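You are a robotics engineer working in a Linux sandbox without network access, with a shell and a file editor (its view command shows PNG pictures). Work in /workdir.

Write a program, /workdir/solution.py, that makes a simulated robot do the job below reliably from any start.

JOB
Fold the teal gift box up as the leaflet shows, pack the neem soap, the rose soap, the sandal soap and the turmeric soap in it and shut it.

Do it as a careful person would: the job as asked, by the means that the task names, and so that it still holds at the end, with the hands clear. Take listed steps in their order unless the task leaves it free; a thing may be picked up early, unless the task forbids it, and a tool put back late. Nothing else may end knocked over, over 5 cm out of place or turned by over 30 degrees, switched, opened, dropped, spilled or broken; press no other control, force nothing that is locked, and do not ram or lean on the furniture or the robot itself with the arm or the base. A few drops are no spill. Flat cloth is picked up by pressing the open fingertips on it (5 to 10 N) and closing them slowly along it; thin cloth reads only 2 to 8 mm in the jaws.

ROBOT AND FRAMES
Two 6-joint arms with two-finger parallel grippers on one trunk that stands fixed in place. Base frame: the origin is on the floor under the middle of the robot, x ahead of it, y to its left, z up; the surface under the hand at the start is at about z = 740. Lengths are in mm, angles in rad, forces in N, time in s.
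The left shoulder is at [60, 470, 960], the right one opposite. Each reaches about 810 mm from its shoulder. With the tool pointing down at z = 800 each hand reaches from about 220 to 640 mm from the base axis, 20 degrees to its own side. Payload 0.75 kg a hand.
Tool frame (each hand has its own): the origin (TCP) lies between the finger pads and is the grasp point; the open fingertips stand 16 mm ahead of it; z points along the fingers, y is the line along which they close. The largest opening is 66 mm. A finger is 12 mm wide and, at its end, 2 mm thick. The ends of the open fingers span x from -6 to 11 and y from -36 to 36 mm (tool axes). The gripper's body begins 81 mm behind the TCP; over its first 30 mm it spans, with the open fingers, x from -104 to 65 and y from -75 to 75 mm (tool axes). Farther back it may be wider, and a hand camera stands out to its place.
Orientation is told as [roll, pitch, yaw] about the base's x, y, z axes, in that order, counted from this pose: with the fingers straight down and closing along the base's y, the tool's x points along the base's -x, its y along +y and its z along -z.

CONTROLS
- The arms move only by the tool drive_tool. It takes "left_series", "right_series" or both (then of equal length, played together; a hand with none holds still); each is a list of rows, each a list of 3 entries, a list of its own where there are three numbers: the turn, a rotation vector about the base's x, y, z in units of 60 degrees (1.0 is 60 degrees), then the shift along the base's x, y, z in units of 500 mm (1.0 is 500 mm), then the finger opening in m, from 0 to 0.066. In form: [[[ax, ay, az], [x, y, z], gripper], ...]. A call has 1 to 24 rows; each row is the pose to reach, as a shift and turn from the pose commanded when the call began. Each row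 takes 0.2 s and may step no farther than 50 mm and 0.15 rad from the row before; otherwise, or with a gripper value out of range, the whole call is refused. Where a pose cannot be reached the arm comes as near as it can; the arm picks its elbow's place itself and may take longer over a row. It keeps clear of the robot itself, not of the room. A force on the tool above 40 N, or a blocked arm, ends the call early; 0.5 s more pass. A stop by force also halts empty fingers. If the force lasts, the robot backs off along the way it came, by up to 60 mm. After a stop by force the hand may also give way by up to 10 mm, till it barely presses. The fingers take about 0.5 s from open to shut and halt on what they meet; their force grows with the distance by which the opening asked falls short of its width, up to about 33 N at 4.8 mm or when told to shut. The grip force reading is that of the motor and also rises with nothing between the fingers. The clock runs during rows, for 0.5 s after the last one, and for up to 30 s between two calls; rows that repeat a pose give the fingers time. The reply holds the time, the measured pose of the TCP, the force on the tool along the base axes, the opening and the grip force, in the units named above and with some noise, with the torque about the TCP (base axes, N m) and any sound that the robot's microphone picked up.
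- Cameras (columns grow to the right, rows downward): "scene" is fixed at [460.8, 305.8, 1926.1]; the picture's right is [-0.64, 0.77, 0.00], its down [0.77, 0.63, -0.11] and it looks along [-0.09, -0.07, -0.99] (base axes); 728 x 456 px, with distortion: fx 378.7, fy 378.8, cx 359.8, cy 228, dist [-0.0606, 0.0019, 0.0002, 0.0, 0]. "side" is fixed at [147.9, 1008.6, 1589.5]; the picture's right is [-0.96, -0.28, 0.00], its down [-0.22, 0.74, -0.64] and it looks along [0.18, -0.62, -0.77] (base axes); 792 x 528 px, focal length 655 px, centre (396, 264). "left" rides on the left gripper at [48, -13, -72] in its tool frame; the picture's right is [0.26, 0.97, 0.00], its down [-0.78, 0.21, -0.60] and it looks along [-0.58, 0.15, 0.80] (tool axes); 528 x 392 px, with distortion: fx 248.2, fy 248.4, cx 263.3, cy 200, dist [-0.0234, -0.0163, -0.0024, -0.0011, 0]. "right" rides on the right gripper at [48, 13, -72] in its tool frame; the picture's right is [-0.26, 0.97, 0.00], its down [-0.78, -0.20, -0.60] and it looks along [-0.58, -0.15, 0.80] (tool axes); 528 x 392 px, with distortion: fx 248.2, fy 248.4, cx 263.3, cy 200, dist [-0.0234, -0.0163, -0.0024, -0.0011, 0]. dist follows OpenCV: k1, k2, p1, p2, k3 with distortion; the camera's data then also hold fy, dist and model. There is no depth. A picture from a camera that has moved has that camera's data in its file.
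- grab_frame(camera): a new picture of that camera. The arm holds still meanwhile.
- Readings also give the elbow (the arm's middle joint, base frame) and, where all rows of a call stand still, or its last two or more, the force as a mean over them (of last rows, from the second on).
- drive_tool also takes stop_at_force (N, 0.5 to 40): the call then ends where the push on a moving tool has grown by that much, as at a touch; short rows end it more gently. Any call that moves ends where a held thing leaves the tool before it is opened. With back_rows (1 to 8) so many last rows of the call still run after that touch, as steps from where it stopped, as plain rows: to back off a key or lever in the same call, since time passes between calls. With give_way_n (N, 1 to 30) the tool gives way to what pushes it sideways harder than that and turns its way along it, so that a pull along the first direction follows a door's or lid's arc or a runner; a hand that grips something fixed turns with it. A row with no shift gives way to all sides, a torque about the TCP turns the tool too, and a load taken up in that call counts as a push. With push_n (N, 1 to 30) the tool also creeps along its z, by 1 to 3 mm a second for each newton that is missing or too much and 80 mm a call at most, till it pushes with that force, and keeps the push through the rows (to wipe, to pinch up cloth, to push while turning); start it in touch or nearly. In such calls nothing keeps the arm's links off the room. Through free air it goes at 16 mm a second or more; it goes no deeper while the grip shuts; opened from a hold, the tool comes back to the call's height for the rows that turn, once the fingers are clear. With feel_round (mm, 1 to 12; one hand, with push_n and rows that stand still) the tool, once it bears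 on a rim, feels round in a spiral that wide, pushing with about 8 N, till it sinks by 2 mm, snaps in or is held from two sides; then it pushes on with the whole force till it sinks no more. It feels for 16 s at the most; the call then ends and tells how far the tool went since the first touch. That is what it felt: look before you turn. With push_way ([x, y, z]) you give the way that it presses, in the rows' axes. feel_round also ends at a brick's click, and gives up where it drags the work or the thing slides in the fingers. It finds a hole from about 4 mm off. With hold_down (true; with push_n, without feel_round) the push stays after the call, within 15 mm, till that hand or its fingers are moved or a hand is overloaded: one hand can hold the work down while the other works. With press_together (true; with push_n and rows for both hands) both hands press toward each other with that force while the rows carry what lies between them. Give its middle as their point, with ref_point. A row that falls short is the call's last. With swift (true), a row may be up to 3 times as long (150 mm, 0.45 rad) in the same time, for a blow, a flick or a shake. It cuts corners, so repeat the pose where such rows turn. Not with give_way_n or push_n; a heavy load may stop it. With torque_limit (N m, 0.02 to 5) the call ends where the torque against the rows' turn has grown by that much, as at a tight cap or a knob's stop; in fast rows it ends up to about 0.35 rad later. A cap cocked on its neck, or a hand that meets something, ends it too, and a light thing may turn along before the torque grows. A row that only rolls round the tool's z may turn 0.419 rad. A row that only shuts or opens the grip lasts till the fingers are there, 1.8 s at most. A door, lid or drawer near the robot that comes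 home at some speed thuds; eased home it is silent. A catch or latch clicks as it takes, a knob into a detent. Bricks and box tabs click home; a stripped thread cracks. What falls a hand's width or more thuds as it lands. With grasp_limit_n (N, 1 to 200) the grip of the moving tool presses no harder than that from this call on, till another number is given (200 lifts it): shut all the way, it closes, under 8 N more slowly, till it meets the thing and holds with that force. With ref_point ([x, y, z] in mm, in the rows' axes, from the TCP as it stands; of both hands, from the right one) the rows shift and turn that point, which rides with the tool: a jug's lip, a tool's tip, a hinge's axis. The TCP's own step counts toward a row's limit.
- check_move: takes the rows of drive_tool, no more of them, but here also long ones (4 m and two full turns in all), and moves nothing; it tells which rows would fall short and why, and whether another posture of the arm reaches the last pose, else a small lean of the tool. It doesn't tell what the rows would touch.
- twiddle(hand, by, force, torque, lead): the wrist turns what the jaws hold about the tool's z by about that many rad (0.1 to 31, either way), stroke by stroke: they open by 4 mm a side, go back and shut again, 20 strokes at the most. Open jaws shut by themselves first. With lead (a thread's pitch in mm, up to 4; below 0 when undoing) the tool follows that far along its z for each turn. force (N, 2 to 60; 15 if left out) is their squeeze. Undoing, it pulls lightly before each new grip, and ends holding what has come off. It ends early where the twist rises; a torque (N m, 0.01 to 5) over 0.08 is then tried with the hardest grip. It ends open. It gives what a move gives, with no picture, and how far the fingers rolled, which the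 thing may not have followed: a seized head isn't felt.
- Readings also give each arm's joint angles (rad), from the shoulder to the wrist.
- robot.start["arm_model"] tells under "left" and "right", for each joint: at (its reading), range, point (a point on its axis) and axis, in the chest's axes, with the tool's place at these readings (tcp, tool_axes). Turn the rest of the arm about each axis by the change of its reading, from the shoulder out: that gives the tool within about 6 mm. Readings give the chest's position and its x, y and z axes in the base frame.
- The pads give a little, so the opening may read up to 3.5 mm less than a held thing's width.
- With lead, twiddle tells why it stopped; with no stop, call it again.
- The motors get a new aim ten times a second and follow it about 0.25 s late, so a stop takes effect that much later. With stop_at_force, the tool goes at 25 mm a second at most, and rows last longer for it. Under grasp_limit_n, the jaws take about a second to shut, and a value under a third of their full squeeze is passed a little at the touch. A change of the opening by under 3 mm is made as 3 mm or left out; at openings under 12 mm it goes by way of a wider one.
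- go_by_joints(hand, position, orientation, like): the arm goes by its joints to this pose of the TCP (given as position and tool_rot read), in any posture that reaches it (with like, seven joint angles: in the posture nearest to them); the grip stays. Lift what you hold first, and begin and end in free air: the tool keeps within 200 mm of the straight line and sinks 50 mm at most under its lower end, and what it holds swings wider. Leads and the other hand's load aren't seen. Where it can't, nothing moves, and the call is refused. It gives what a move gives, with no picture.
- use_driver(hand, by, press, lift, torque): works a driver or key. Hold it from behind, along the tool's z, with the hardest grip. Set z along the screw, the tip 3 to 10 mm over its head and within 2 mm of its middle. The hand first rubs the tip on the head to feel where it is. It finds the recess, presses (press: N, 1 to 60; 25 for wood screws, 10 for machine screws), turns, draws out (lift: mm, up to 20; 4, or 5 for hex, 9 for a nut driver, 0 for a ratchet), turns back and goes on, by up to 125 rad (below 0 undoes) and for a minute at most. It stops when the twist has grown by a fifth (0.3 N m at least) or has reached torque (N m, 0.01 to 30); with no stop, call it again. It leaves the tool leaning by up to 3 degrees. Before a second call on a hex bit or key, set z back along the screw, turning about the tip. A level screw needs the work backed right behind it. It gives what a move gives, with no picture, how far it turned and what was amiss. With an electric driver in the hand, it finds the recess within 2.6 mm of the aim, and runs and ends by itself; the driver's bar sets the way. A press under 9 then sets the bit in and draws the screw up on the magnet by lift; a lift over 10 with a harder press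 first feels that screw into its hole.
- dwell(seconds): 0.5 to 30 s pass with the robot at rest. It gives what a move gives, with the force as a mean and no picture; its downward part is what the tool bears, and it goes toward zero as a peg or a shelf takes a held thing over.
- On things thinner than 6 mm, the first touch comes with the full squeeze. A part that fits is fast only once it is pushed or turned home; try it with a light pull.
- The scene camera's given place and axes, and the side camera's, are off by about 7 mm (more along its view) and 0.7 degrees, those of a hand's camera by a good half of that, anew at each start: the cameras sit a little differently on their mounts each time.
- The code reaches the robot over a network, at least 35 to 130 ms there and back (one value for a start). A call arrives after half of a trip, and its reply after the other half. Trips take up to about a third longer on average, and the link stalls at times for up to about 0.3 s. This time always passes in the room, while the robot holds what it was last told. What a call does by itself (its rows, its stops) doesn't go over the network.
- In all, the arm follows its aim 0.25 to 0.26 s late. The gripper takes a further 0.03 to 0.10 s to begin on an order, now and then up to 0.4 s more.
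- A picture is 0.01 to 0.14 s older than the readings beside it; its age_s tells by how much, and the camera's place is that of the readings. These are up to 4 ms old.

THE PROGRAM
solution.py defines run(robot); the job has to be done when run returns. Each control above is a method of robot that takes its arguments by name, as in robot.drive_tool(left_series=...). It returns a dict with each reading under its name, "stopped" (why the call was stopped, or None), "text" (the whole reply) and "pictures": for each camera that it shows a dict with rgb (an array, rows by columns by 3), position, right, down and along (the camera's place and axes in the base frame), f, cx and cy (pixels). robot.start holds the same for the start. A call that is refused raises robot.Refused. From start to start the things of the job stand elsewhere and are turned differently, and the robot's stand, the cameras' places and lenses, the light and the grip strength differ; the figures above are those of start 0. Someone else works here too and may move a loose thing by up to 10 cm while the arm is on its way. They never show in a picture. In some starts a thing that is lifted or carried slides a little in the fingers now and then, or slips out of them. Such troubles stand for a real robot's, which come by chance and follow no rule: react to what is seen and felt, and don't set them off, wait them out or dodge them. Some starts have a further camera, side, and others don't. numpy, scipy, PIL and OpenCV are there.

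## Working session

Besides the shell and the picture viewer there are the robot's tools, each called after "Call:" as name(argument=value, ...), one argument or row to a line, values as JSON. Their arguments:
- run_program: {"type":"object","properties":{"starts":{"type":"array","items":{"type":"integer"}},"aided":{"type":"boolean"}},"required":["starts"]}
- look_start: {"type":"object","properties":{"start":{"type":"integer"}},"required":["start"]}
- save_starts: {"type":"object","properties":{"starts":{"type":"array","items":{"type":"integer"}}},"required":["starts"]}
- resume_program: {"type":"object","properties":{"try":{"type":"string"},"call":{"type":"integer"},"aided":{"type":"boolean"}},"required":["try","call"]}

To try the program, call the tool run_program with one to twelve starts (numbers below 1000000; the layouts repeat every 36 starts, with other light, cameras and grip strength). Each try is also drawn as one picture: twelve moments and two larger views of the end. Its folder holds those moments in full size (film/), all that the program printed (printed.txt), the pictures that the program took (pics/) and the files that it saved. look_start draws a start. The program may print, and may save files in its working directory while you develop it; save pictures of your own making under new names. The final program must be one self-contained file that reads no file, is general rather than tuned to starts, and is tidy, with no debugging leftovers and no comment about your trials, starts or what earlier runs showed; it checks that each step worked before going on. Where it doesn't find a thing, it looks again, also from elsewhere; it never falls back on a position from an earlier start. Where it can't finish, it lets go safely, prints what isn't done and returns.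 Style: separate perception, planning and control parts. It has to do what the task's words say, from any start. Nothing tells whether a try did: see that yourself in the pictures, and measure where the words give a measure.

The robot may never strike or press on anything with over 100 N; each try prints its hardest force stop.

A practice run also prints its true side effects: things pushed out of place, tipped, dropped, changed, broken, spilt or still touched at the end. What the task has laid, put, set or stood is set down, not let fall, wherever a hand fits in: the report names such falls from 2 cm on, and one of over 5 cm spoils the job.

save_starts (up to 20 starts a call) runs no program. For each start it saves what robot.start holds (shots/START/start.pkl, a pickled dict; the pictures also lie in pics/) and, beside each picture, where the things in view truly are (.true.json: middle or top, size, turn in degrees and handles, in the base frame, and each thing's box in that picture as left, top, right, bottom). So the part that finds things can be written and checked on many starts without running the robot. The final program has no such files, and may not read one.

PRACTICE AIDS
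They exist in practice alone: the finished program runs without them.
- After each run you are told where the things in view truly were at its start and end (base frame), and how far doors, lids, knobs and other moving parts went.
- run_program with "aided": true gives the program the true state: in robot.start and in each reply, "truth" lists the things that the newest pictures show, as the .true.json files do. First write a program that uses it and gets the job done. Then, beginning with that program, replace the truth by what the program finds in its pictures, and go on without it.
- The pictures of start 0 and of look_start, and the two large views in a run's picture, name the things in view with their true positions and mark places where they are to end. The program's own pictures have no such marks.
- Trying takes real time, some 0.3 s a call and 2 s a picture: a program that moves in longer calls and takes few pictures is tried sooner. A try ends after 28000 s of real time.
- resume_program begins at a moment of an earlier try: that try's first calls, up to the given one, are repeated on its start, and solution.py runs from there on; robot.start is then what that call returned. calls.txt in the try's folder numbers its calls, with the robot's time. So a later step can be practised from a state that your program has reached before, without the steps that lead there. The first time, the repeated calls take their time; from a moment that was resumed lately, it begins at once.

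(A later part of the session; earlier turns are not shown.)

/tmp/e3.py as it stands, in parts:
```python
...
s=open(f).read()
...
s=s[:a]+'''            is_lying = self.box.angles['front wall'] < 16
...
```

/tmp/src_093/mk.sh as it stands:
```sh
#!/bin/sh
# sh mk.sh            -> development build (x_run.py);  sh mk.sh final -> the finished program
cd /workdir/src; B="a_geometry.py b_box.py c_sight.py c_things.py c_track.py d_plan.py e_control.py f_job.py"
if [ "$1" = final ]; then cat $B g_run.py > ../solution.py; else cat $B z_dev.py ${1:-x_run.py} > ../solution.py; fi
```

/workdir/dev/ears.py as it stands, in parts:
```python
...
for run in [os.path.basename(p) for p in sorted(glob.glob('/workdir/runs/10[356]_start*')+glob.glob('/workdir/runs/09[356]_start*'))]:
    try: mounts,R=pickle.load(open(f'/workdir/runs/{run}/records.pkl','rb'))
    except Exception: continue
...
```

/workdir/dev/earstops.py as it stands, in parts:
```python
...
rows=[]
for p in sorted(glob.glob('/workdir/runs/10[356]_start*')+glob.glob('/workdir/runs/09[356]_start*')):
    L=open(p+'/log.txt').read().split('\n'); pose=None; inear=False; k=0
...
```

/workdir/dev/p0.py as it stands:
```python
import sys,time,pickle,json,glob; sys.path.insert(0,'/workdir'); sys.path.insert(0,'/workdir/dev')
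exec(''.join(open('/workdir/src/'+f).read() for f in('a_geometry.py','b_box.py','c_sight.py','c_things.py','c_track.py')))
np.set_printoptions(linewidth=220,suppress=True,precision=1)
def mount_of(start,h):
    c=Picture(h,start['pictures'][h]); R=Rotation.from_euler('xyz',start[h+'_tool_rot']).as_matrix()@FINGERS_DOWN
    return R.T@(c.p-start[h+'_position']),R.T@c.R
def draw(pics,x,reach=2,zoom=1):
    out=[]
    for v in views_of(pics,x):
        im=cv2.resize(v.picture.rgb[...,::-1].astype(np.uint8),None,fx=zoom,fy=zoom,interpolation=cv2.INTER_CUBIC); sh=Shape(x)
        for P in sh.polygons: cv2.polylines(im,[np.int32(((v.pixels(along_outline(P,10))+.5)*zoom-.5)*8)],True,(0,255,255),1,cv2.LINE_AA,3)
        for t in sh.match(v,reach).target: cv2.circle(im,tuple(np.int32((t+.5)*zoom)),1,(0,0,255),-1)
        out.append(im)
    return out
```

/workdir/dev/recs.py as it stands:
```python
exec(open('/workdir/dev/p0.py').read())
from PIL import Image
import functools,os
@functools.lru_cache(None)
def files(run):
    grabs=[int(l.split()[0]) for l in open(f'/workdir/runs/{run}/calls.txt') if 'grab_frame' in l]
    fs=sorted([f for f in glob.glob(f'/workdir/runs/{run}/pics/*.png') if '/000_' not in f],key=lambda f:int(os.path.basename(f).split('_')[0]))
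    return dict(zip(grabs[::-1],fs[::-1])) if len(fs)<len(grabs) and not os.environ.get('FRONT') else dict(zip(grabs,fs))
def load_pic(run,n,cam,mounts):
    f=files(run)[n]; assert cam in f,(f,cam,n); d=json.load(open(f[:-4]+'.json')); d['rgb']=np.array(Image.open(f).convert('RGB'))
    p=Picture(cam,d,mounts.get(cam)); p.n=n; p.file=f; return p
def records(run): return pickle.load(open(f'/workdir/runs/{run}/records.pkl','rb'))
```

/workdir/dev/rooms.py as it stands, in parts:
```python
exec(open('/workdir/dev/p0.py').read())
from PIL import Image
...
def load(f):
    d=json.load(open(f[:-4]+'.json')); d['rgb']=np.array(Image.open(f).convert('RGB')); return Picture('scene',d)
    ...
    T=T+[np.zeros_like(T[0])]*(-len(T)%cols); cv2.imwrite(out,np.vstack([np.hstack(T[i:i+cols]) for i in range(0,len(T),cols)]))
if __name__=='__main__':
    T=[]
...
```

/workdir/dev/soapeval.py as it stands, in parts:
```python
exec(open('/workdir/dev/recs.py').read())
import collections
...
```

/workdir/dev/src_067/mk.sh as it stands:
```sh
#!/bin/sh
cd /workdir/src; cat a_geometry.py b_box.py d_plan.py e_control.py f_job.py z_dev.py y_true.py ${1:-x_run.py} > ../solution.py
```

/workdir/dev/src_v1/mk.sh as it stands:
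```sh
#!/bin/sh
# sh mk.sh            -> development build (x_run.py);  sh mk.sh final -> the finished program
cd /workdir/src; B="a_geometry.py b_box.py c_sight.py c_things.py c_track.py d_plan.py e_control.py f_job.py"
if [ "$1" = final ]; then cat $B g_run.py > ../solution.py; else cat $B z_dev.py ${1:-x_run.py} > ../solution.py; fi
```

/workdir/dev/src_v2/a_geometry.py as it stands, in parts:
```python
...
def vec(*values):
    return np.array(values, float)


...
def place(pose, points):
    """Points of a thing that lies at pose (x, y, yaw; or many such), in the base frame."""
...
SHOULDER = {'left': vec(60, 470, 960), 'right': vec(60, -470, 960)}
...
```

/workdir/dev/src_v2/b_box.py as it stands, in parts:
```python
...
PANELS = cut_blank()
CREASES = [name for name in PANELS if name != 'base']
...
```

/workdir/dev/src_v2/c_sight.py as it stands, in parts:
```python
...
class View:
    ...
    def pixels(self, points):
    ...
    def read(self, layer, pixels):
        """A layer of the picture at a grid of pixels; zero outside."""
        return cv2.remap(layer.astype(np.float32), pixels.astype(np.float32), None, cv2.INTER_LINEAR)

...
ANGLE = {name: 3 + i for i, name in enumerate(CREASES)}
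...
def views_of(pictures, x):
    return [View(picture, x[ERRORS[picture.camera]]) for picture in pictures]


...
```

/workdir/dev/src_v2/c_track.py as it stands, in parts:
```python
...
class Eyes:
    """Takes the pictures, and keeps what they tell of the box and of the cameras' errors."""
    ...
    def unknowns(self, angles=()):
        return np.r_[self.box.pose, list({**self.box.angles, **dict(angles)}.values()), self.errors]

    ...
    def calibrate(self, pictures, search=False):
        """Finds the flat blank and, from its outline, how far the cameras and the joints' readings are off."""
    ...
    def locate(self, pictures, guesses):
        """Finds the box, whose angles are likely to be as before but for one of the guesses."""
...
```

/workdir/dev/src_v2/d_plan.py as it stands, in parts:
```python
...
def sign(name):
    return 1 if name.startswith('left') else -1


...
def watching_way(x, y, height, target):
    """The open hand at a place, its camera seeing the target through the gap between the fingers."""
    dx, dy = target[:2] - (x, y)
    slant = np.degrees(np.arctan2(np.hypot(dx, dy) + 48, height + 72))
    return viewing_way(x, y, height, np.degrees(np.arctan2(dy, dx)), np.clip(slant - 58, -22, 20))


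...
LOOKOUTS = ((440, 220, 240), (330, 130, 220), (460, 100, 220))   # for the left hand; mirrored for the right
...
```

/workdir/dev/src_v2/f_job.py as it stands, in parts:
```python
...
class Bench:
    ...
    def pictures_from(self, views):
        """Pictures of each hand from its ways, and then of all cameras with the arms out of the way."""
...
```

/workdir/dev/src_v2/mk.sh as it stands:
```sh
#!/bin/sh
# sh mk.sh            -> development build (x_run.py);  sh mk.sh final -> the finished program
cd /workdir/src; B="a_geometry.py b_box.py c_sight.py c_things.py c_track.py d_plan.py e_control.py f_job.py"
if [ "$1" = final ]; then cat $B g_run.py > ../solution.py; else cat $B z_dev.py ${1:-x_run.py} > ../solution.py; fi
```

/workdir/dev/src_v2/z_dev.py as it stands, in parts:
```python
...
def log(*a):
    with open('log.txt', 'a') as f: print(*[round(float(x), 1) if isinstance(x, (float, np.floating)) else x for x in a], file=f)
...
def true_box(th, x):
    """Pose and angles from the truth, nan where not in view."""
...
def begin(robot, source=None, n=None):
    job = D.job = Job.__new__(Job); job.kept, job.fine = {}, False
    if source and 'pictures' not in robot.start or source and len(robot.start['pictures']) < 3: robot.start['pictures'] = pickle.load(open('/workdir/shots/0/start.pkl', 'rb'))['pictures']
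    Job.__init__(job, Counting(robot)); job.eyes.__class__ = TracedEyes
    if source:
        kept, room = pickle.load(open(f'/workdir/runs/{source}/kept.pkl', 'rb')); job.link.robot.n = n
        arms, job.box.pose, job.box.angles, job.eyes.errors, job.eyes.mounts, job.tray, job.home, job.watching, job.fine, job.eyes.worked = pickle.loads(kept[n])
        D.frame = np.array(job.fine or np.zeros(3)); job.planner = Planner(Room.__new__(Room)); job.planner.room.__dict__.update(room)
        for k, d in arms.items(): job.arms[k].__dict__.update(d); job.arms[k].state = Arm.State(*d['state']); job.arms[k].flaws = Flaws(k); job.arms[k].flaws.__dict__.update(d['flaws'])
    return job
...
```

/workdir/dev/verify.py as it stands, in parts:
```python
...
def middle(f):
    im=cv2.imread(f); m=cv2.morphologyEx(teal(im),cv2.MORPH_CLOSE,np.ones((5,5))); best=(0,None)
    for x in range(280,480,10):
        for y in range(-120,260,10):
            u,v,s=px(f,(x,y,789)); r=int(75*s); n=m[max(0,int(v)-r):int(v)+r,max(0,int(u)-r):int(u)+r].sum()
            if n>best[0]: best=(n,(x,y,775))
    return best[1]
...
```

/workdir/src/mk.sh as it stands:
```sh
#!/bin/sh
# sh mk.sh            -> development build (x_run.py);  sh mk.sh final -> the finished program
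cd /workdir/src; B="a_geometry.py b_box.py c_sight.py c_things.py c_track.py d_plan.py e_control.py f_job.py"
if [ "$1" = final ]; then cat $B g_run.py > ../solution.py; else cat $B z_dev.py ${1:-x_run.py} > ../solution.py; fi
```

Call:
run_program(
  starts=[1033,1034,1041],
  aided=true,
)

```text
start 1033: the program ran to its end; ended at 813 s after 399 calls; force stops 0; side effects: soap dish was pushed out of place; picture: runs/111_start1033/film.png
truly, at the start (base frame, mm): teal gift box middle [324.0, 86.0, 741.0], turned -86.0 degrees; neem soap middle [350.0, -369.0, 754.0], turned 112.0 degrees; teal gift box inside top [326.0, 86.0, 743.0], turned -86.0 degrees; rose soap middle [430.0, -341.0, 754.0], turned 107.0 degrees; sandal soap middle [316.0, -271.0, 754.0], turned 105.0 degrees; turmeric soap middle [396.0, -243.0, 754.0], turned 111.0 degrees; teal gift box right side middle [332.0, -39.0, 741.0], turned to 0.0 degrees (shut 90.0, open 0.0); teal gift box right front ear middle [240.0, -45.0, 741.0], turned to -0.0 degrees (shut 90.0, open 0.0); teal gift box front wall middle [234.0, 81.0, 741.0], turned to -0.0 degrees (shut 90.0, open 0.0); teal gift box wall top middle [206.0, 79.0, 741.0], turned to -0.0 degrees (shut 90.0, open 0.0); teal gift box right back ear middle [422.0, -33.0, 741.0], turned to 0.0 degrees (shut 90.0, open 0.0); teal gift box inner wall middle [180.0, 77.0, 741.0], turned to -0.0 degrees (shut 90.0, open 0.0); teal gift box back wall middle [415.0, 92.0, 741.0], turned to -0.0 degrees (shut 90.0, open 0.0); teal gift box right lid wing middle [510.0, -17.0, 741.0], turned to 0.0 degrees (shut 90.0, open 0.0); teal gift box left side middle [317.0, 212.0, 741.0], turned to 0.0 degrees (shut 90.0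, open 0.0); teal gift box left front ear middle [224.0, 206.0, 741.0], turned to -0.0 degrees (shut 90.0, open 0.0)
truly, at the end (base frame, mm): teal gift box middle [345.0, -65.0, 742.0], turned -4.0 degrees; neem soap middle [385.0, -425.0, 754.0], turned 112.0 degrees; teal gift box inside top [346.0, -63.0, 743.0], turned -4.0 degrees; rose soap middle [464.0, -398.0, 754.0], turned 107.0 degrees; sandal soap middle [351.0, -327.0, 754.0], turned 105.0 degrees; turmeric soap middle [431.0, -300.0, 754.0], turned 111.0 degrees; guest soap tray middle [408.0, -362.0, 747.0], turned 19.0 degrees; teal gift box inner wall middle [334.0, -209.0, 742.0], turned to 0.1 degrees (shut 90.0, open 0.0); teal gift box right front ear middle [414.0, -136.0, 767.0], turned to 85.0 degrees (shut 90.0, open 0.0); teal gift box wall top middle [336.0, -183.0, 742.0], turned to -0.1 degrees (shut 90.0, open 0.0); teal gift box front wall middle [338.0, -155.0, 742.0], turned to -0.0 degrees (shut 90.0, open 0.0); teal gift box right side middle [448.0, -73.0, 766.0], turned to 86.6 degrees (shut 90.0, open 0.0); teal gift box left front ear middle [266.0, -124.0, 768.0], turned to 86.3 degrees (shut 90.0, open 0.0); teal gift box lid flap middle [365.0, 192.0, 742.0], turned to 0.0 degrees (shut 90.0, open 0.0); teal gift box right back ear middle [426.0, -5.0, 767.0], turned to 84.8 degrees (shut 90.0, open 0.0); teal gift box left lid wing middle [245.0, 123.0, 742.0], turned to 0.1 degrees (shut 90.0, open 0.0)
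truly, parts that move: teal gift box right side turns from 90 (shut) to 0 (open) degrees: 0 at the start, 0 to 145.9 on the way, 86.6 at the end; teal gift box right front ear turns from 90 (shut) to 0 (open) degrees: -0 at the start, -27.3 to 148.6 on the way, 85 at the end; teal gift box front wall turns from 90 (shut) to 0 (open) degrees: -0 at the start, -0.2 to 0.3 on the way, -0 at the end; teal gift box wall top turns from 90 (shut) to 0 (open) degrees: -0 at the start, -0.1 to -0 on the way, -0.1 at the end; teal gift box right back ear turns from 90 (shut) to 0 (open) degrees: 0 at the start, -27.3 to 147.8 on the way, 84.8 at the end; teal gift box inner wall turns from 90 (shut) to 0 (open) degrees: -0 at the start, -0 to 0.2 on the way, 0.1 at the end; teal gift box back wall turns from 90 (shut) to 0 (open) degrees: -0 at the start, -1.1 to -0 on the way, 0 at the end; teal gift box right lid wing turns from 90 (shut) to 0 (open) degrees: 0 at the start, 0 to 0.5 on the way, 0.4 at the end
UNFINISHED folding the ears in the ears do not stay in

start 1034: the program ran to its end; ended at 850 s after 417 calls; force stops 0; side effects: soap dish was pushed out of place; picture: runs/111_start1034/film.png
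truly, at the start (base frame, mm): teal gift box middle [366.0, 150.0, 741.0], turned -97.0 degrees; neem soap middle [426.0, -270.0, 754.0], turned -176.0 degrees; teal gift box inside top [368.0, 149.0, 743.0], turned -97.0 degrees; rose soap middle [424.0, -186.0, 754.0], turned 179.0 degrees; sandal soap middle [322.0, -273.0, 754.0], turned 177.0 degrees; turmeric soap middle [320.0, -189.0, 754.0], turned -177.0 degrees; teal gift box right side middle [350.0, 25.0, 741.0], turned to 0.0 degrees (shut 90.0, open 0.0); teal gift box right front ear middle [259.0, 37.0, 741.0], turned to -0.0 degrees (shut 90.0, open 0.0); teal gift box right back ear middle [440.0, 14.0, 741.0], turned to 0.0 degrees (shut 90.0, open 0.0); guest soap tray middle [373.0, -229.0, 747.0], turned 91.0 degrees; teal gift box front wall middle [276.0, 161.0, 741.0], turned to -0.0 degrees (shut 90.0, open 0.0); teal gift box back wall middle [456.0, 138.0, 741.0], turned to -0.0 degrees (shut 90.0, open 0.0); teal gift box wall top middle [249.0, 164.0, 741.0], turned to -0.0 degrees (shut 90.0, open 0.0); teal gift box inner wall middle [222.0, 168.0, 741.0], turned to -0.0 degrees (shut 90.0, open 0.0); teal gift box right lid wing middle [529.0, 13.0, 741.0], turned to 0.0 degrees (shut 90.0, open 0.0); teal gift box lid middle [541.0, 128.0, 741.0], turned to -0.0 degrees (shut 90.0, open 0.0)
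truly, at the end (base frame, mm): teal gift box middle [347.0, -46.0, 742.0], turned -3.0 degrees; neem soap middle [428.0, -387.0, 754.0], turned -176.0 degrees; teal gift box inside top [348.0, -44.0, 743.0], turned -3.0 degrees; rose soap middle [426.0, -303.0, 754.0], turned 179.0 degrees; sandal soap middle [324.0, -389.0, 754.0], turned 177.0 degrees; turmeric soap middle [322.0, -305.0, 754.0], turned -177.0 degrees; guest soap tray middle [375.0, -346.0, 747.0], turned 91.0 degrees; teal gift box inner wall middle [339.0, -191.0, 742.0], turned to 0.1 degrees (shut 90.0, open 0.0); teal gift box right front ear middle [419.0, -114.0, 769.0], turned to 88.7 degrees (shut 90.0, open 0.0); teal gift box wall top middle [341.0, -164.0, 742.0], turned to -0.1 degrees (shut 90.0, open 0.0); teal gift box front wall middle [342.0, -136.0, 742.0], turned to -0.0 degrees (shut 90.0, open 0.0); teal gift box right side middle [451.0, -52.0, 766.0], turned to 83.8 degrees (shut 90.0, open 0.0); teal gift box lid flap middle [362.0, 211.0, 742.0], turned to 0.1 degrees (shut 90.0, open 0.0); teal gift box left front ear middle [270.0, -107.0, 767.0], turned to 85.7 degrees (shut 90.0, open 0.0); teal gift box left lid wing middle [243.0, 139.0, 742.0], turned to 0.2 degrees (shut 90.0, open 0.0); teal gift box lid middle [357.0, 130.0, 741.0], turned to 0.0 degrees (shut 90.0, open 0.0)
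truly, parts that move: teal gift box right side turns from 90 (shut) to 0 (open) degrees: 0 at the start, 0 to 142.4 on the way, 83.8 at the end; teal gift box right front ear turns from 90 (shut) to 0 (open) degrees: -0 at the start, -16.3 to 149.9 on the way, 88.7 at the end; teal gift box right back ear turns from 90 (shut) to 0 (open) degrees: 0 at the start, -16.3 to 148.2 on the way, 84.4 at the end; teal gift box front wall turns from 90 (shut) to 0 (open) degrees: -0 at the start, -0.1 to 0.6 on the way, -0 at the end; teal gift box back wall turns from 90 (shut) to 0 (open) degrees: -0 at the start, -2.7 to 0.3 on the way, 0 at the end; teal gift box wall top turns from 90 (shut) to 0 (open) degrees: -0 at the start, -0.2 to 0.4 on the way, -0.1 at the end; teal gift box inner wall turns from 90 (shut) to 0 (open) degrees: -0 at the start, -0 to 0.3 on the way, 0.1 at the end; teal gift box right lid wing turns from 90 (shut) to 0 (open) degrees: 0 at the start, 0 to 0.4 on the way, 0.4 at the end
UNFINISHED folding the ears in the ears do not stay in

start 1041: the program ran to its end; ended at 665 s after 320 calls; force stops 0; side effects: soap dish was pushed out of place; picture: runs/111_start1041/film.png
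truly, at the start (base frame, mm): teal gift box middle [409.0, 319.0, 741.0], turned -86.0 degrees; neem soap middle [429.0, -127.0, 754.0], turned -174.0 degrees; teal gift box inside top [411.0, 319.0, 743.0], turned -86.0 degrees; rose soap middle [425.0, -43.0, 754.0], turned -179.0 degrees; sandal soap middle [325.0, -132.0, 754.0], turned 179.0 degrees; turmeric soap middle [321.0, -48.0, 754.0], turned -175.0 degrees; teal gift box right front ear middle [325.0, 188.0, 741.0], turned to -0.0 degrees (shut 90.0, open 0.0); teal gift box right side middle [417.0, 194.0, 741.0], turned to 0.0 degrees (shut 90.0, open 0.0); teal gift box front wall middle [318.0, 313.0, 741.0], turned to -0.0 degrees (shut 90.0, open 0.0); guest soap tray middle [375.0, -88.0, 747.0], turned 93.0 degrees; teal gift box wall top middle [291.0, 312.0, 741.0], turned to -0.0 degrees (shut 90.0, open 0.0); teal gift box inner wall middle [264.0, 310.0, 741.0], turned to -0.0 degrees (shut 90.0, open 0.0); teal gift box right back ear middle [507.0, 200.0, 741.0], turned to 0.0 degrees (shut 90.0, open 0.0); teal gift box back wall middle [500.0, 325.0, 741.0], turned to -0.0 degrees (shut 90.0, open 0.0); teal gift box left front ear middle [308.0, 438.0, 741.0], turned to -0.0 degrees (shut 90.0, open 0.0); teal gift box left side middle [401.0, 445.0, 741.0], turned to 0.0 degrees (shut 90.0, open 0.0)
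truly, at the end (base frame, mm): teal gift box middle [386.0, 11.0, 742.0], turned 15.0 degrees; neem soap middle [731.0, -249.0, 754.0], turned -176.0 degrees; teal gift box inside top [385.0, 13.0, 743.0], turned 15.0 degrees; rose soap middle [729.0, -165.0, 754.0], turned 179.0 degrees; sandal soap middle [627.0, -251.0, 754.0], turned 177.0 degrees; turmeric soap middle [625.0, -167.0, 754.0], turned -177.0 degrees; teal gift box inner wall middle [423.0, -129.0, 741.0], turned to 0.1 degrees (shut 90.0, open 0.0); teal gift box wall top middle [416.0, -103.0, 742.0], turned to 0.0 degrees (shut 90.0, open 0.0); teal gift box front wall middle [409.0, -77.0, 742.0], turned to -0.2 degrees (shut 90.0, open 0.0); teal gift box left front ear middle [331.0, -71.0, 767.0], turned to 86.2 degrees (shut 90.0, open 0.0); teal gift box right front ear middle [474.0, -34.0, 767.0], turned to 84.2 degrees (shut 90.0, open 0.0); teal gift box left side middle [287.0, -15.0, 766.0], turned to 87.4 degrees (shut 90.0, open 0.0); teal gift box right side middle [485.0, 37.0, 766.0], turned to 87.6 degrees (shut 90.0, open 0.0); teal gift box left back ear middle [296.0, 55.0, 767.0], turned to 85.8 degrees (shut 90.0, open 0.0); teal gift box right back ear middle [442.0, 94.0, 767.0], turned to 85.1 degrees (shut 90.0, open 0.0); teal gift box back wall middle [363.0, 99.0, 742.0], turned to 0.0 degrees (shut 90.0, open 0.0)
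truly, parts that move: teal gift box right front ear turns from 90 (shut) to 0 (open) degrees: -0 at the start, -27.9 to 147.5 on the way, 84.2 at the end; teal gift box right side turns from 90 (shut) to 0 (open) degrees: 0 at the start, 0 to 146.6 on the way, 87.6 at the end; teal gift box front wall turns from 90 (shut) to 0 (open) degrees: -0 at the start, -0.7 to 0.5 on the way, -0.2 at the end; teal gift box wall top turns from 90 (shut) to 0 (open) degrees: -0 at the start, -0.1 to 0.2 on the way, 0 at the end; teal gift box inner wall turns from 90 (shut) to 0 (open) degrees: -0 at the start, -0 to 0.3 on the way, 0.1 at the end; teal gift box right back ear turns from 90 (shut) to 0 (open) degrees: 0 at the start, -27.9 to 149.1 on the way, 85.1 at the end; teal gift box back wall turns from 90 (shut) to 0 (open) degrees: -0 at the start, -2.3 to 0.4 on the way, 0 at the end; teal gift box left front ear turns from 90 (shut) to 0 (open) degrees: -0 at the start, -28.8 to 151.4 on the way, 86.2 at the end
DONE 320 665.4
```

```bash
cd /workdir; for s in 1033 1034 1041; do echo "## $s"; sed -n '/folding the ears/,$p' runs/111_start$s/log.txt | grep -v "touch\|free_hands" | head -34 | cut -c1-130; done; echo; grep -h "pinch" runs/10[356]_start*/log.txt | awk '$2<10{print $2}' | sort -n | uniq -c | tr '\n' ' '; grep -n "^CARD\|CARD =" src/*.py
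```

```text
## 1033
== folding the ears in
  carry [350.   0.  90.]
   pinch 1.9 29.8
208 t424 look [349   1  89] e [-1.7  1.4 -0.2] 321/14  lbe=52 0.6s
  turn_ears
   pinch 2.2 15.9
225 t460 look [352  -1  89] e [-1.5 -0.6 -0.1] 202/6  lbe=52(-8) rs=86(87) rfe=88(86) 0.7s
   pinch 2.2 14.9
239 t494 look [351  -1  89] e [-1.9 -0.7 -0.1] 180/4  ls=87(86) lfe=85 lbe=52(-8) 0.8s
  turn_ears
   pinch 2.2 16.0
258 t538 look [353   1  89] e [-1.4  1.3 -0.1] 225/0  rs=86(87) rbe=85(85) 0.8s
   pinch 0.0 9.0
   blocked in turn_ears the card is not between the fingers
270 t562 look [351  -6  88] e [-1.8  0.6 -0.1] 342/4  lbe=50 rbe=85 0.9s
  turn_ears
   pinch 0.0 3.7
   blocked in turn_ears the card is not between the fingers
287 t596 look [351 -15  88] e [-1.   1.4 -0.5] 355/4  lbe=45 1.0s
  turn_ears
   pinch 0.0 16.2
   blocked in turn_ears the card is not between the fingers
305 t631 look [352 -23  88] e [-1.4  1.4 -0.4] 362/5  lbe=45 1.1s
  turn_ears
   pinch 0.0 9.0
   blocked in turn_ears the card is not between the fingers
323 t666 look [352 -30  87] e [-1.6  0.6 -0.4] 344/7  lbe=43 0.6s
  turn_ears
   pinch 0.0 8.7
   blocked in turn_ears the card is not between the fingers
341 t701 look [351 -38  87] e [-1.2  0.5 -0.1] 333/5  lbe=40 1.1s
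  turn_ears
   pinch 0.0 14.1
   blocked in turn_ears the card is not between the fingers
## 1034
== folding the ears in
  carry [350.   0.  90.]
   pinch 1.8 26.0
228 t465 look [349   0  89] e [-1.3  1.6  0.3] 322/5  0.9s
  turn_ears
   pinch 2.3 13.8
245 t500 look [350   0  89] e [-1.5  0.8  0.4] 221/1  rs=84(84) rfe=71(86) 0.7s
   pinch 2.3 13.7
259 t535 look [350   0  89] e [-1.1  1.4  0.4] 218/1  ls=86(86) lfe=86 rfe=71(86) 0.7s
  turn_ears
   pinch 2.3 13.6
277 t569 look [349   0  89] e [-1.1  1.8  0.3] 219/2  rs=83(84) rfe=74(88) 0.8s
  turn_ears
   pinch 2.3 14.0
295 t603 look [350   0  89] e [-0.7  1.7  0.4] 218/1  rs=84(84) rfe=74(89) 0.9s
  turn_ears
   pinch 2.3 14.0
313 t637 look [350  -2  89] e [-0.6  2.   0.4] 193/1  rs=84(84) rfe=82(89) 0.9s
  turn_ears
   pinch 2.3 13.6
332 t681 look [350   0  89] e [-1.5  1.8 -0.1] 208/4  ls=102(86) lbe=42 rs=83(84) rfe=82(89) rbe=89(85) 0.8s
   pinch 0.0 8.9
   blocked in turn_ears the card is not between the fingers
345 t707 look [348 -11  88] e [-0.9  1.3  0.2] 292/37  lbe=45 rfe=83(89) rbe=87 1.3s
  turn_ears
   pinch 0.0 0.1
   blocked in turn_ears the card is not between the fingers
363 t743 look [348 -19  88] e [-1.3  1.3  0.4] 312/3  ls=86 lbe=42 rfe=83(89) 1.1s
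  turn_ears
   pinch 0.0 17.4
   blocked in turn_ears the card is not between the fingers
381 t778 look [348 -27  87] e [-0.7  1.3 -0.1] 320/4  lbe=40 rfe=83(89) 0.8s
  turn_ears
   pinch 0.0 13.9
## 1041
== folding the ears in
  carry [360. -10.  95.]
   pinch 1.8 26.1
248 t505 look [360 -12  94] e [-3.1  1.7 -0.8] 235/20  lfe=-5(-12) 0.7s
  turn_ears
   pinch 2.4 13.9
265 t542 look [361 -16  94] e [-1.9 -1.4 -0.3] 163/2  rs=89(87) rfe=78(84) 0.8s
   pinch 2.1 14.0
278 t575 look [362 -17  94] e [-1.8 -1.9 -0. ] 162/3  ls=89(85) lfe=83 rfe=78(84) 0.7s
  carry [390.  10. 105.]
   pinch 1.8 26.3
290 t598 look [389  11 104] e [-2.   1.6 -0.2] 261/2  0.9s
  turn_ears
   pinch 2.1 14.1
306 t634 look [387  12 104] e [-3.2  1.8 -0.6] 181/3  rs=88(88) rbe=79(85) 0.7s
   pinch 2.4 13.5
319 t663 look [388  12 104] e [-3.1  1.6 -0.6] 201/0  ls=91(87) lbe=80(86) rbe=79(85) 0.7s

      6 1.7      82 1.8      56 1.9      43 2.0      60 2.1      91 2.2      22 2.3       8 2.4       1 2.5       1 2.6       1 8.1       2 8.2       2 8.3       4 8.4       5 8.5       2 8.6       3 8.7       8 8.8       1 8.9       6 9.0 src/b_box.py:7:CARD = 2.8
```

```bash
cd /workdir
cat > dev/replay.py <<'E'
# replays the perception of a final-build try up to the ears, from its pictures
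exec(open('/workdir/dev/recs.py').read())
class Fake: pass
def replay(run,verbose=True):
    F=files(run); calls=[l.split() for l in open(f'/workdir/runs/{run}/calls.txt') if l.split()[0].isdigit()]
    cam=lambda n:os.path.basename(F[n]).split('_')[1][:-4]
    st=pickle.load(open('/workdir/shots/0/start.pkl','rb')); r=Fake(); r.start=st; eyes=Eyes(r)
    ns=sorted(F); groups=[]; i=0
    while i<len(ns):
        if cam(ns[i])=='scene' and i+2<len(ns) and ns[i+2]==ns[i]+2 and cam(ns[i+1])=='left': groups.append(('look',ns[i:i+3])); i+=3
        else: groups.append((cam(ns[i]),[ns[i]])); i+=1
    P=lambda ns:[load_pic(run,n,cam(n),eyes.mounts) for n in ns]
    extra=[]; cal=0; last=0; side='left side'; least=85; out=[]
    for kind,g in groups:
        if kind in('left','right'): extra+=g; continue
        if kind=='scene': continue
        pics=P(extra+g); dwell=any(c[3]=='dwell' for c in calls if last<int(c[0])<g[0]); last=g[0]; before=eyes.unknowns(); guess=[]
        if cal==0 or extra:
            ok=eyes.calibrate(pics[-3:],search=cal==0) and eyes.calibrate(pics); cal+=1
        else:
            guess=[{n:eyes.box.angles[n] for n in[side]+[e for e in CREASES if PANELS[e].parent==side]}] if dwell else [{}]
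            ok=eyes.locate(pics,guess)
            if dwell and eyes.box.angles[side]>=least: side='right side'; least=85
            elif dwell and eyes.box.angles[side]>0.85*least: least-=4
        extra=[]; out.append((g,before,guess,eyes.unknowns()))
        if verbose: print(g[0],ok,'stroke' if dwell else '',eyes.box.pose,{''.join(w[0] for w in n.split()):round(a) for n,a in eyes.box.angles.items() if abs(a)>3})
    return eyes,out
if __name__=='__main__':
    eyes,out=replay(sys.argv[1]); pickle.dump((eyes.mounts,out),open('/tmp/replay.pkl','wb'))
E
python3 dev/replay.py 110_start1041 | tail -18
python3 - <<'E'
exec(open('/workdir/dev/recs.py').read())
rows=[]
for run,n in(('111_start1033',208),('111_start1034',345)):
    m,R=records(run); r=[r for r in R if r['pics'][-1][0]==n][0]; pics=[load_pic(run,k,c,m) for k,c in r['pics']]; row=[]
    for im,v in zip(draw(pics,r['after'],zoom=3),views_of(pics,r['after'])):
        c=v.pixels(place(r['after'][:3],vec(30,0,20)))*3; d=np.linalg.norm(v.p-place(r['after'][:3],vec(0,0,0))); h=170*v.picture.focal[0]/d*3
        row.append(cv2.warpAffine(im,np.float32([[220/h,0,220-c[0]*220/h],[0,220/h,220-c[1]*220/h]]),(440,440),flags=cv2.INTER_AREA))
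    rows.append(np.hstack(row))
cv2.imwrite('/tmp/m.png',np.vstack(rows))
E
```

```text
100 True stroke [339.7  95.8   3.9] {'ls': -4, 'rs': -6}
115 True stroke [343.8  83.5   4.7] {'ls': 14, 'rs': -6}
128 True stroke [346.   71.9   5.1] {'ls': 15, 'rs': -6}
142 True stroke [346.1  72.5   5. ] {'ls': 33, 'lbe': 6, 'rs': -6}
157 True stroke [349.   55.4   5. ] {'ls': 82, 'rs': -6}
167 True  [349.1  55.5   5. ] {'ls': 60, 'rs': -6}
182 True stroke [354.9  40.3   6.9] {'ls': 87, 'lbe': -4, 'rs': -6}
194 True  [369.8 -54.5  29.8] {'ls': 84, 'lbe': -5, 'rs': -7}
209 True stroke [368.9 -51.1  29.6] {'ls': 84, 'lbe': -5, 'rs': -3}
223 True stroke [367.7 -47.4  28.9] {'ls': 86, 'lbe': -6, 'rs': 22}
236 True stroke [366.8 -46.1  28.8] {'ls': 88, 'lbe': -6, 'rs': 34}
252 True stroke [363.  -29.   27.5] {'ls': 87, 'lbe': -7, 'rs': 78, 'rbe': -5}
267 True stroke [363.  -26.7  28.3] {'bw': -3, 'ls': 84, 'lbe': -6, 'rs': 92, 'rfe': -10, 'rbe': -15}
276 True  [371.7 -42.4  29. ] {'bw': -3, 'ls': 74, 'lbe': -6, 'rs': 94, 'rfe': -10, 'rbe': -15}
286 True  [371.7 -42.2  29.1] {'bw': -3, 'ls': 67, 'lbe': -6, 'rs': 95, 'rfe': -9, 'rbe': -15}
296 True  [371.6 -42.1  29.1] {'bw': -3, 'ls': 67, 'lbe': -6, 'rs': 97, 'rfe': -9, 'rbe': -15}
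306 True  [370.4 -41.6  29.2] {'bw': -3, 'ls': 69, 'lbe': -6, 'rs': 94, 'rfe': -9, 'rbe': -16}
316 True  [369.6 -40.6  29.4] {'bw': -3, 'ls': 68, 'lbe': -6, 'rs': 94, 'rfe': -9, 'rbe': -16}
```

View /tmp/m.png

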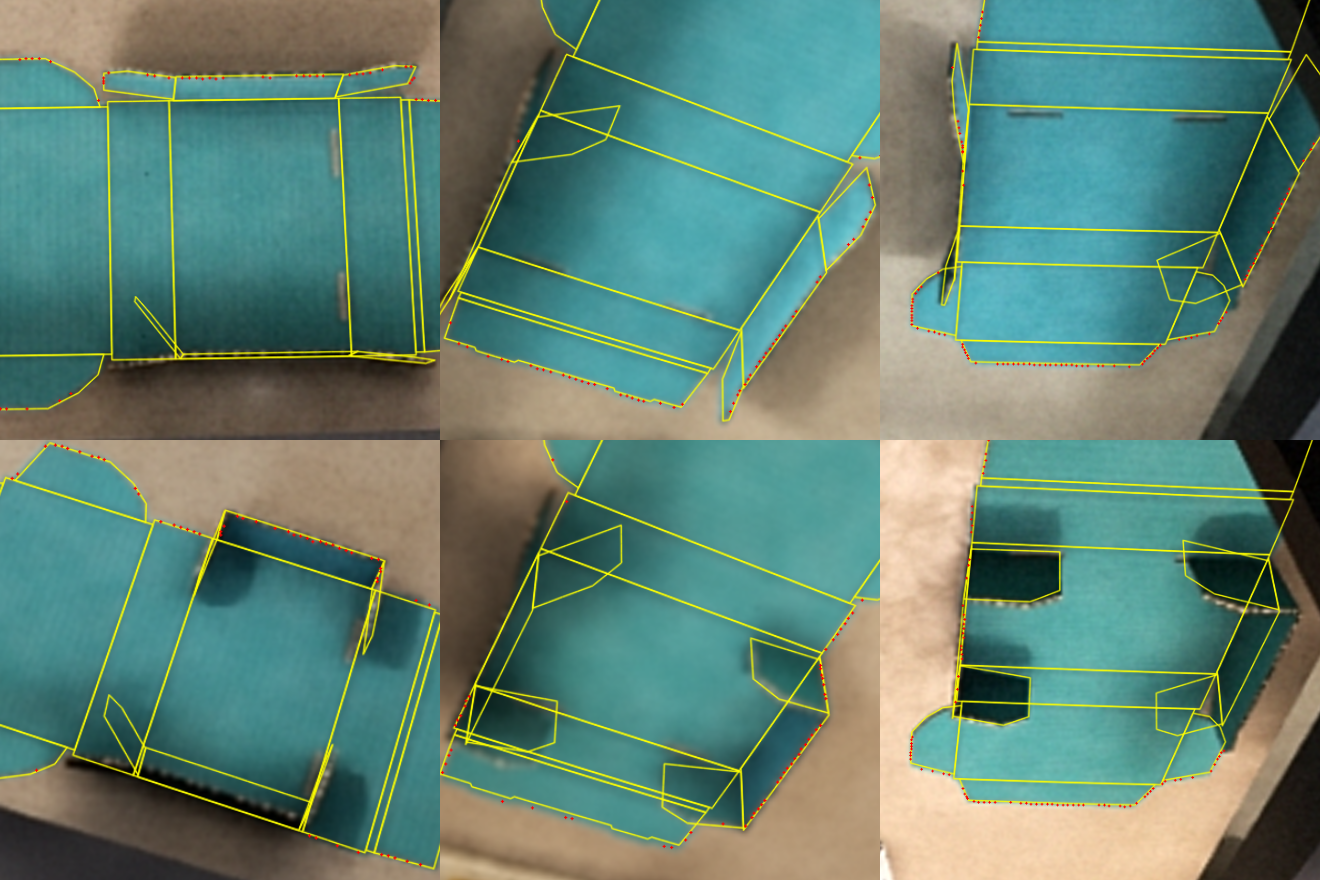

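```bash
cd /workdir; grep -n "^def stood_up" -A5 src/d_plan.py; grep -n "^def grip_on" -A12 src/d_plan.py; grep -n "^def ear_ways" -A16 src/d_plan.py; python3 - <<'E'
exec(open('/workdir/dev/p0.py').read())
import os,collections
big=collections.defaultdict(list); cnt=collections.Counter(); nruns=0
for p in sorted(glob.glob('/workdir/runs/10[356]_start*')+glob.glob('/workdir/runs/09[356]_start*')+glob.glob('/workdir/runs/111_start*')):
    try: m,R=pickle.load(open(p+'/records.pkl','rb'))
    except Exception: continue
    nruns+=1; worst={}
    for r in R:
        if r['kind']!='look': continue
        for n in CREASES:
            t,a=r['true'][ANGLE[n]],r['after'][ANGLE[n]]
            if not np.isnan(t):
                cnt[n]+=1
                if abs(a-t)>13 and abs(a-t)>abs(worst.get(n,(0,0,0))[1]-worst.get(n,(0,0,0))[2]): worst[n]=(r['pics'][-1][0],round(a),round(t))
    for n,w in worst.items(): big[n].append((os.path.basename(p).replace('_start','/'),)+w)
print(nruns)
for n in CREASES: print(n,cnt[n],len(big[n]),' '.join('%s@%d:%d(%d)'%b for b in big[n][-9:]))
E
```

```text
83:def stood_up(angle):
84-    """The angle that a leaning side takes between fingers that are kept as upright as its lean allows."""
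85-    return min(88, angle + 12)
86-
87-
88-def ear_ways(name, angles, flip, stops, upright=False):
66:def grip_on(name, angles, u, v, approach, flip, gap=0.0):
67-    """The way that pinches a panel at (u, v), the fingers pointing along approach, as in the flat blank."""
68-    R, t = panel_frames(angles)[name]
69-    return tips_at(R @ vec(u, v, CARD / 2) + t, R @ axes(approach, flip * UP), gap)
70-
71-
72-APPROACH = 40.0
73-
74-
75-def with_approach(ways):
76-    return [ways[0].backed(APPROACH), *ways]
77-
78-
88:def ear_ways(name, angles, flip, stops, upright=False):
89-    """Turns an ear, and on the way stands its side upright."""
90-    s, panel = sign(name), PANELS[name]
91-    u = panel.hinge[0] + panel.outward[0] * 37
92-    sides = np.linspace(88 if upright else stood_up(angles[panel.parent]), 88, len(stops))
93-    return [grip_on(name, {**angles, name: stop, panel.parent: side}, u, s * 126, -s * Y, flip) for stop, side in zip(stops, sides)]
94-
95-
96-def holding_way(u, v, lean, flip, force):
97-    """Shut fingers press the card down, the hand leaning so far towards the lid."""
98-    return tips_at(vec(u, v, CARD - 0.5), axes(vec(-sin(lean), 0, -cos(lean)), flip * X), 0, push=-force * UP, lowest=True)
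99-
100-
101-def wall_raising_ways(angles, flip):
102-    """Lifts the front wall by the inner wall, which stands on it, and eases it half way back."""
103-    start, top = angles['front wall'], 52.0
104-
56
front wall 2030 2 096/27@744:66(89) 106/132@803:108(89)
wall top 1983 51 106/129@437:60(80) 106/130@436:53(80) 106/131@750:63(90) 106/132@773:13(91) 106/133@420:66(81) 106/134@459:65(90) 106/135@499:70(91) 106/138@725:10(91) 106/141@488:72(91)
inner wall 1933 14 105/120@762:56(91) 105/121@822:41(84) 105/125@401:73(97) 105/128@478:86(99) 106/122@714:99(85) 106/129@411:149(42) 106/132@773:0(89) 106/138@745:4(88) 106/141@717:69(88)
back wall 646 4 093/1@754:102(87) 093/11@738:6(19) 106/131@728:103(89) 106/134@807:98(52)
lid 1345 8 093/1@734:78(93) 093/11@703:81(63) 093/8@698:19(0) 103/28@791:76(91) 103/35@751:16(0) 106/122@566:17(0) 106/131@739:74(92) 106/134@807:59(100)
flap 1641 17 106/123@606:101(42) 106/127@692:92(43) 106/129@658:75(52) 106/131@663:76(52) 106/132@753:72(53) 106/134@683:84(54) 106/135@657:73(44) 106/138@745:50(90) 106/141@706:74(52)
left side 1046 12 096/26@310:103(86) 096/3@328:103(86) 103/32@358:104(82) 103/35@310:104(85) 103/61@307:102(86) 105/124@314:104(87) 106/129@316:104(87) 106/138@297:102(88) 111/1034@332:102(86)
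left front ear 1712 1 093/13@170:10(-7)
left back ear 737 3 103/32@340:70(87) 106/133@308:72(86) 111/1033@239:52(-8)
left wing 1154 4 105/124@812:72(88) 106/129@709:35(54) 106/134@717:90(8) 106/141@717:28(53)
right side 2134 0 
right front ear 2009 1 111/1034@295:74(89)
right back ear 1128 0 
right wing 1114 4 096/25@706:106(90) 103/61@474:113(93) 105/124@499:124(93) 106/134@832:90(143)
```

Call:
save_starts(
  starts=[1033,1034,1041,1043],
)

```text
shots/1033: start.pkl, pics/000_scene.true.json, pics/000_right.true.json, pics/000_left.true.json, pics/000_side.true.json
shots/1034: start.pkl, pics/000_scene.true.json, pics/000_right.true.json, pics/000_left.true.json, pics/000_side.true.json
shots/1041: start.pkl, pics/000_scene.true.json, pics/000_right.true.json, pics/000_left.true.json, pics/000_side.true.json
shots/1043: start.pkl, pics/000_scene.true.json, pics/000_right.true.json, pics/000_left.true.json, pics/000_side.true.json
```

```bash
cd /workdir
sed -i "s#st=pickle.load(open('/workdir/shots/0/start.pkl','rb'))#st=pickle.load(open('/workdir/shots/%s/start.pkl'%run.split('start')[1],'rb'))#" dev/replay.py
cat > src/x_look.py <<'E'
def run(robot):
    case = 1041
    st = pickle.load(open(f'/workdir/shots/{case}/start.pkl', 'rb')); mounts = Eyes(type('R', (), dict(start=st))).mounts
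    robot.start['pictures'] = st['pictures']; job = begin(robot); job.eyes.mounts = mounts; job.box.pose = vec(364, -39, 29); job.watching = dict.fromkeys(SHOULDER, job.box.middle())
    out = []
    for x, y, height in LOOKOUTS + ((260, 150, 200), (400, 20, 200)):
        pics = job.pictures_from({side: [watching_way(x, sign(side) * y, height, place(job.box.pose, vec(0, 0, 0)))] for side in SHOULDER})
        th = {}
        for p in pics: th.update(p.truth)
        out.append(([(p.n, p.camera) for p in pics], th)); log(x, y, height, true_box(th, job.eyes.unknowns()))
    pickle.dump(out, open('lookouts.pkl', 'wb'))
E
cd src; sh mk.sh x_look.py
```

```text
(no output)
```

Call:
resume_program(
  try="110_start1041",
  call=318,
  aided=true,
)

```text
start 1041: the program crashed; ended at 703 s after 49 calls; force stops 0; side effects: soap dish was pushed out of place; picture: runs/113_start1041/film.png
truly, at the start (base frame, mm): teal gift box middle [409.0, 319.0, 741.0], turned -86.0 degrees; neem soap middle [429.0, -127.0, 754.0], turned -174.0 degrees; teal gift box inside top [411.0, 319.0, 743.0], turned -86.0 degrees; rose soap middle [425.0, -43.0, 754.0], turned -179.0 degrees; sandal soap middle [325.0, -132.0, 754.0], turned 179.0 degrees; turmeric soap middle [321.0, -48.0, 754.0], turned -175.0 degrees; teal gift box right front ear middle [325.0, 188.0, 741.0], turned to -0.0 degrees (shut 90.0, open 0.0); teal gift box right side middle [417.0, 194.0, 741.0], turned to 0.0 degrees (shut 90.0, open 0.0); teal gift box front wall middle [318.0, 313.0, 741.0], turned to -0.0 degrees (shut 90.0, open 0.0); guest soap tray middle [375.0, -88.0, 747.0], turned 93.0 degrees; teal gift box wall top middle [291.0, 312.0, 741.0], turned to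 -0.0 degrees (shut 90.0, open 0.0); teal gift box inner wall middle [264.0, 310.0, 741.0], turned to -0.0 degrees (shut 90.0, open 0.0); teal gift box right back ear middle [507.0, 200.0, 741.0], turned to 0.0 degrees (shut 90.0, open 0.0); teal gift box back wall middle [500.0, 325.0, 741.0], turned to -0.0 degrees (shut 90.0, open 0.0); teal gift box left front ear middle [308.0, 438.0, 741.0], turned to -0.0 degrees (shut 90.0, open 0.0); teal gift box left side middle [401.0, 445.0, 741.0], turned to 0.0 degrees (shut 90.0, open 0.0)
truly, at the end (base frame, mm): teal gift box middle [364.0, -39.0, 742.0], turned -61.0 degrees; neem soap middle [733.0, -248.0, 754.0], turned -175.0 degrees; teal gift box inside top [365.0, -38.0, 743.0], turned -61.0 degrees; rose soap middle [731.0, -164.0, 754.0], turned 180.0 degrees; sandal soap middle [629.0, -251.0, 754.0], turned 178.0 degrees; turmeric soap middle [627.0, -167.0, 754.0], turned -176.0 degrees; teal gift box right front ear middle [335.0, -178.0, 765.0], turned to -11.1 degrees (shut 90.0, open 0.0); teal gift box right side middle [413.0, -129.0, 766.0], turned to 86.6 degrees (shut 90.0, open 0.0); teal gift box right back ear middle [494.0, -91.0, 765.0], turned to -11.1 degrees (shut 90.0, open 0.0); guest soap tray middle [680.0, -208.0, 747.0], turned 92.0 degrees; teal gift box right lid wing middle [576.0, -54.0, 742.0], turned to 0.0 degrees (shut 90.0, open 0.0); teal gift box front wall middle [284.0, -83.0, 742.0], turned to 0.0 degrees (shut 90.0, open 0.0); teal gift box wall top middle [260.0, -96.0, 742.0], turned to 0.0 degrees (shut 90.0, open 0.0); teal gift box inner wall middle [236.0, -109.0, 742.0], turned to 0.0 degrees (shut 90.0, open 0.0); teal gift box back wall middle [443.0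, 5.0, 741.0], turned to -0.0 degrees (shut 90.0, open 0.0)
truly, parts that move: teal gift box right front ear turns from 90 (shut) to 0 (open) degrees: -0 at the start, -28.6 to 0.3 on the way, -11.1 at the end; teal gift box right side turns from 90 (shut) to 0 (open) degrees: 0 at the start, 0 to 146.9 on the way, 86.6 at the end; teal gift box front wall turns from 90 (shut) to 0 (open) degrees: -0 at the start, -0 to 0.6 on the way, 0 at the end; teal gift box wall top turns from 90 (shut) to 0 (open) degrees: -0 at the start, -0 to -0 on the way, 0 at the end; teal gift box inner wall turns from 90 (shut) to 0 (open) degrees: -0 at the start, -0 to -0 on the way, 0 at the end; teal gift box right back ear turns from 90 (shut) to 0 (open) degrees: 0 at the start, -28.5 to 0.4 on the way, -11.1 at the end; teal gift box back wall turns from 90 (shut) to 0 (open) degrees: -0 at the start, -0.2 to 0.2 on the way, -0 at the end; teal gift box left front ear turns from 90 (shut) to 0 (open) degrees: -0 at the start, -1.4 to -0 on the way, -1.1 at the end
Traceback (most recent call last):
  File "solution.py", line 1415, in get_to
    self.travel(way, height)
    ~~~~~~~~~~~^^^^^^^^^^^^^
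  File "solution.py", line 1407, in travel
    rise, fall = list(going_up(self.aim(), self.state.q)), list(going_up(way, self.solve(way)))
                                                                              ~~~~~~~~~~^^^^^
  File "solution.py", line 1342, in solve
    raise Blocked('out of reach')
<run_path>.Blocked: out of reach

During handling of the above exception, another exception occurred:

Traceback (most recent call last):
  File "solution.py", line 2228, in run
    pics = job.pictures_from({side: [watching_way(x, sign(side) * y, height, place(job.box.pose, vec(0, 0, 0)))] for side in SHOULDER})
  File "solution.py", line 1586, in pictures_from
    self.take(side).get_to(way, way.p[2] - TABLE - TIP[2])
    ~~~~~~~~~~~~~~~~~~~~~~^^^^^^^^^^^^^^^^^^^^^^^^^^^^^^^^
  File "solution.py", line 1418, in get_to
    self.travel(way, height)
    ~~~~~~~~~~~^^^^^^^^^^^^^
  File "solution.py", line 1407, in travel
    rise, fall = list(going_up(self.aim(), self.state.q)), list(going_up(way, self.solve(way)))
                                                                              ~~~~~~~~~~^^^^^
  File "solution.py", line 1342, in solve
    raise Blocked('out of reach')
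<run_path>.Blocked: out of reach
```

```bash
cd /workdir; cat runs/112_start1041/log.txt; python3 dev/replay.py 110_start1041 | tail -19
```

```text
56 True  [335.1  99.7   3.7] {'ls': -4, 'rs': -6}
100 True stroke [339.7  95.8   3.9] {'ls': -4, 'rs': -6}
115 True stroke [344.   83.3   4.7] {'ls': 14, 'rs': -6}
128 True stroke [346.1  71.8   5.1] {'ls': 15, 'rs': -6}
142 True stroke [346.1  72.4   5. ] {'ls': 32, 'rs': -6}
157 True stroke [349.2  55.4   5. ] {'ls': 76, 'lbe': 26, 'rs': -6}
167 True  [349.3  55.5   5. ] {'ls': 60, 'lfe': -3, 'lbe': 25, 'rs': -6}
182 True stroke [355.   40.3   6.9] {'ls': 87, 'lbe': -4, 'rs': -7}
194 True  [369.9 -54.5  29.7] {'fw': -4, 'ls': 84, 'lbe': -5, 'rs': -7}
209 True stroke [369.  -51.2  29.6] {'fw': -3, 'ls': 84, 'lbe': -5, 'rs': -3}
223 True stroke [367.5 -47.2  28.8] {'ls': 87, 'lbe': -6, 'rs': 22}
236 True stroke [366.8 -46.   28.8] {'bw': -3, 'ls': 89, 'lbe': -6, 'rs': 34}
252 True stroke [363.1 -29.1  27.5] {'bw': -3, 'ls': 87, 'lbe': -7, 'rs': 78, 'rbe': -5}
267 True stroke [362.7 -26.   28.1] {'bw': -3, 'ls': 85, 'lbe': -7, 'rs': 91, 'rfe': -11, 'rbe': -15}
276 True  [371.4 -42.2  28.9] {'bw': -3, 'ls': 76, 'lbe': -7, 'rs': 93, 'rfe': -10, 'rbe': -15}
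286 True  [371.7 -42.2  29. ] {'bw': -4, 'l': 3, 'ls': 69, 'lbe': -7, 'rs': 94, 'rfe': -9, 'rbe': -15}
296 True  [371.8 -42.1  29.1] {'bw': -3, 'ls': 68, 'lbe': -7, 'rs': 95, 'rfe': -9, 'rbe': -15}
306 True  [370.7 -41.9  29.3] {'bw': -3, 'ls': 70, 'lbe': -6, 'rs': 94, 'rfe': -8, 'rbe': -15}
316 True  [369.7 -40.7  29.5] {'bw': -3, 'l': 3, 'ls': 69, 'lbe': -6, 'rs': 94, 'rfe': -8, 'rbe': -15}cat: runs/112_start1041/log.txt: No such file or directory
```

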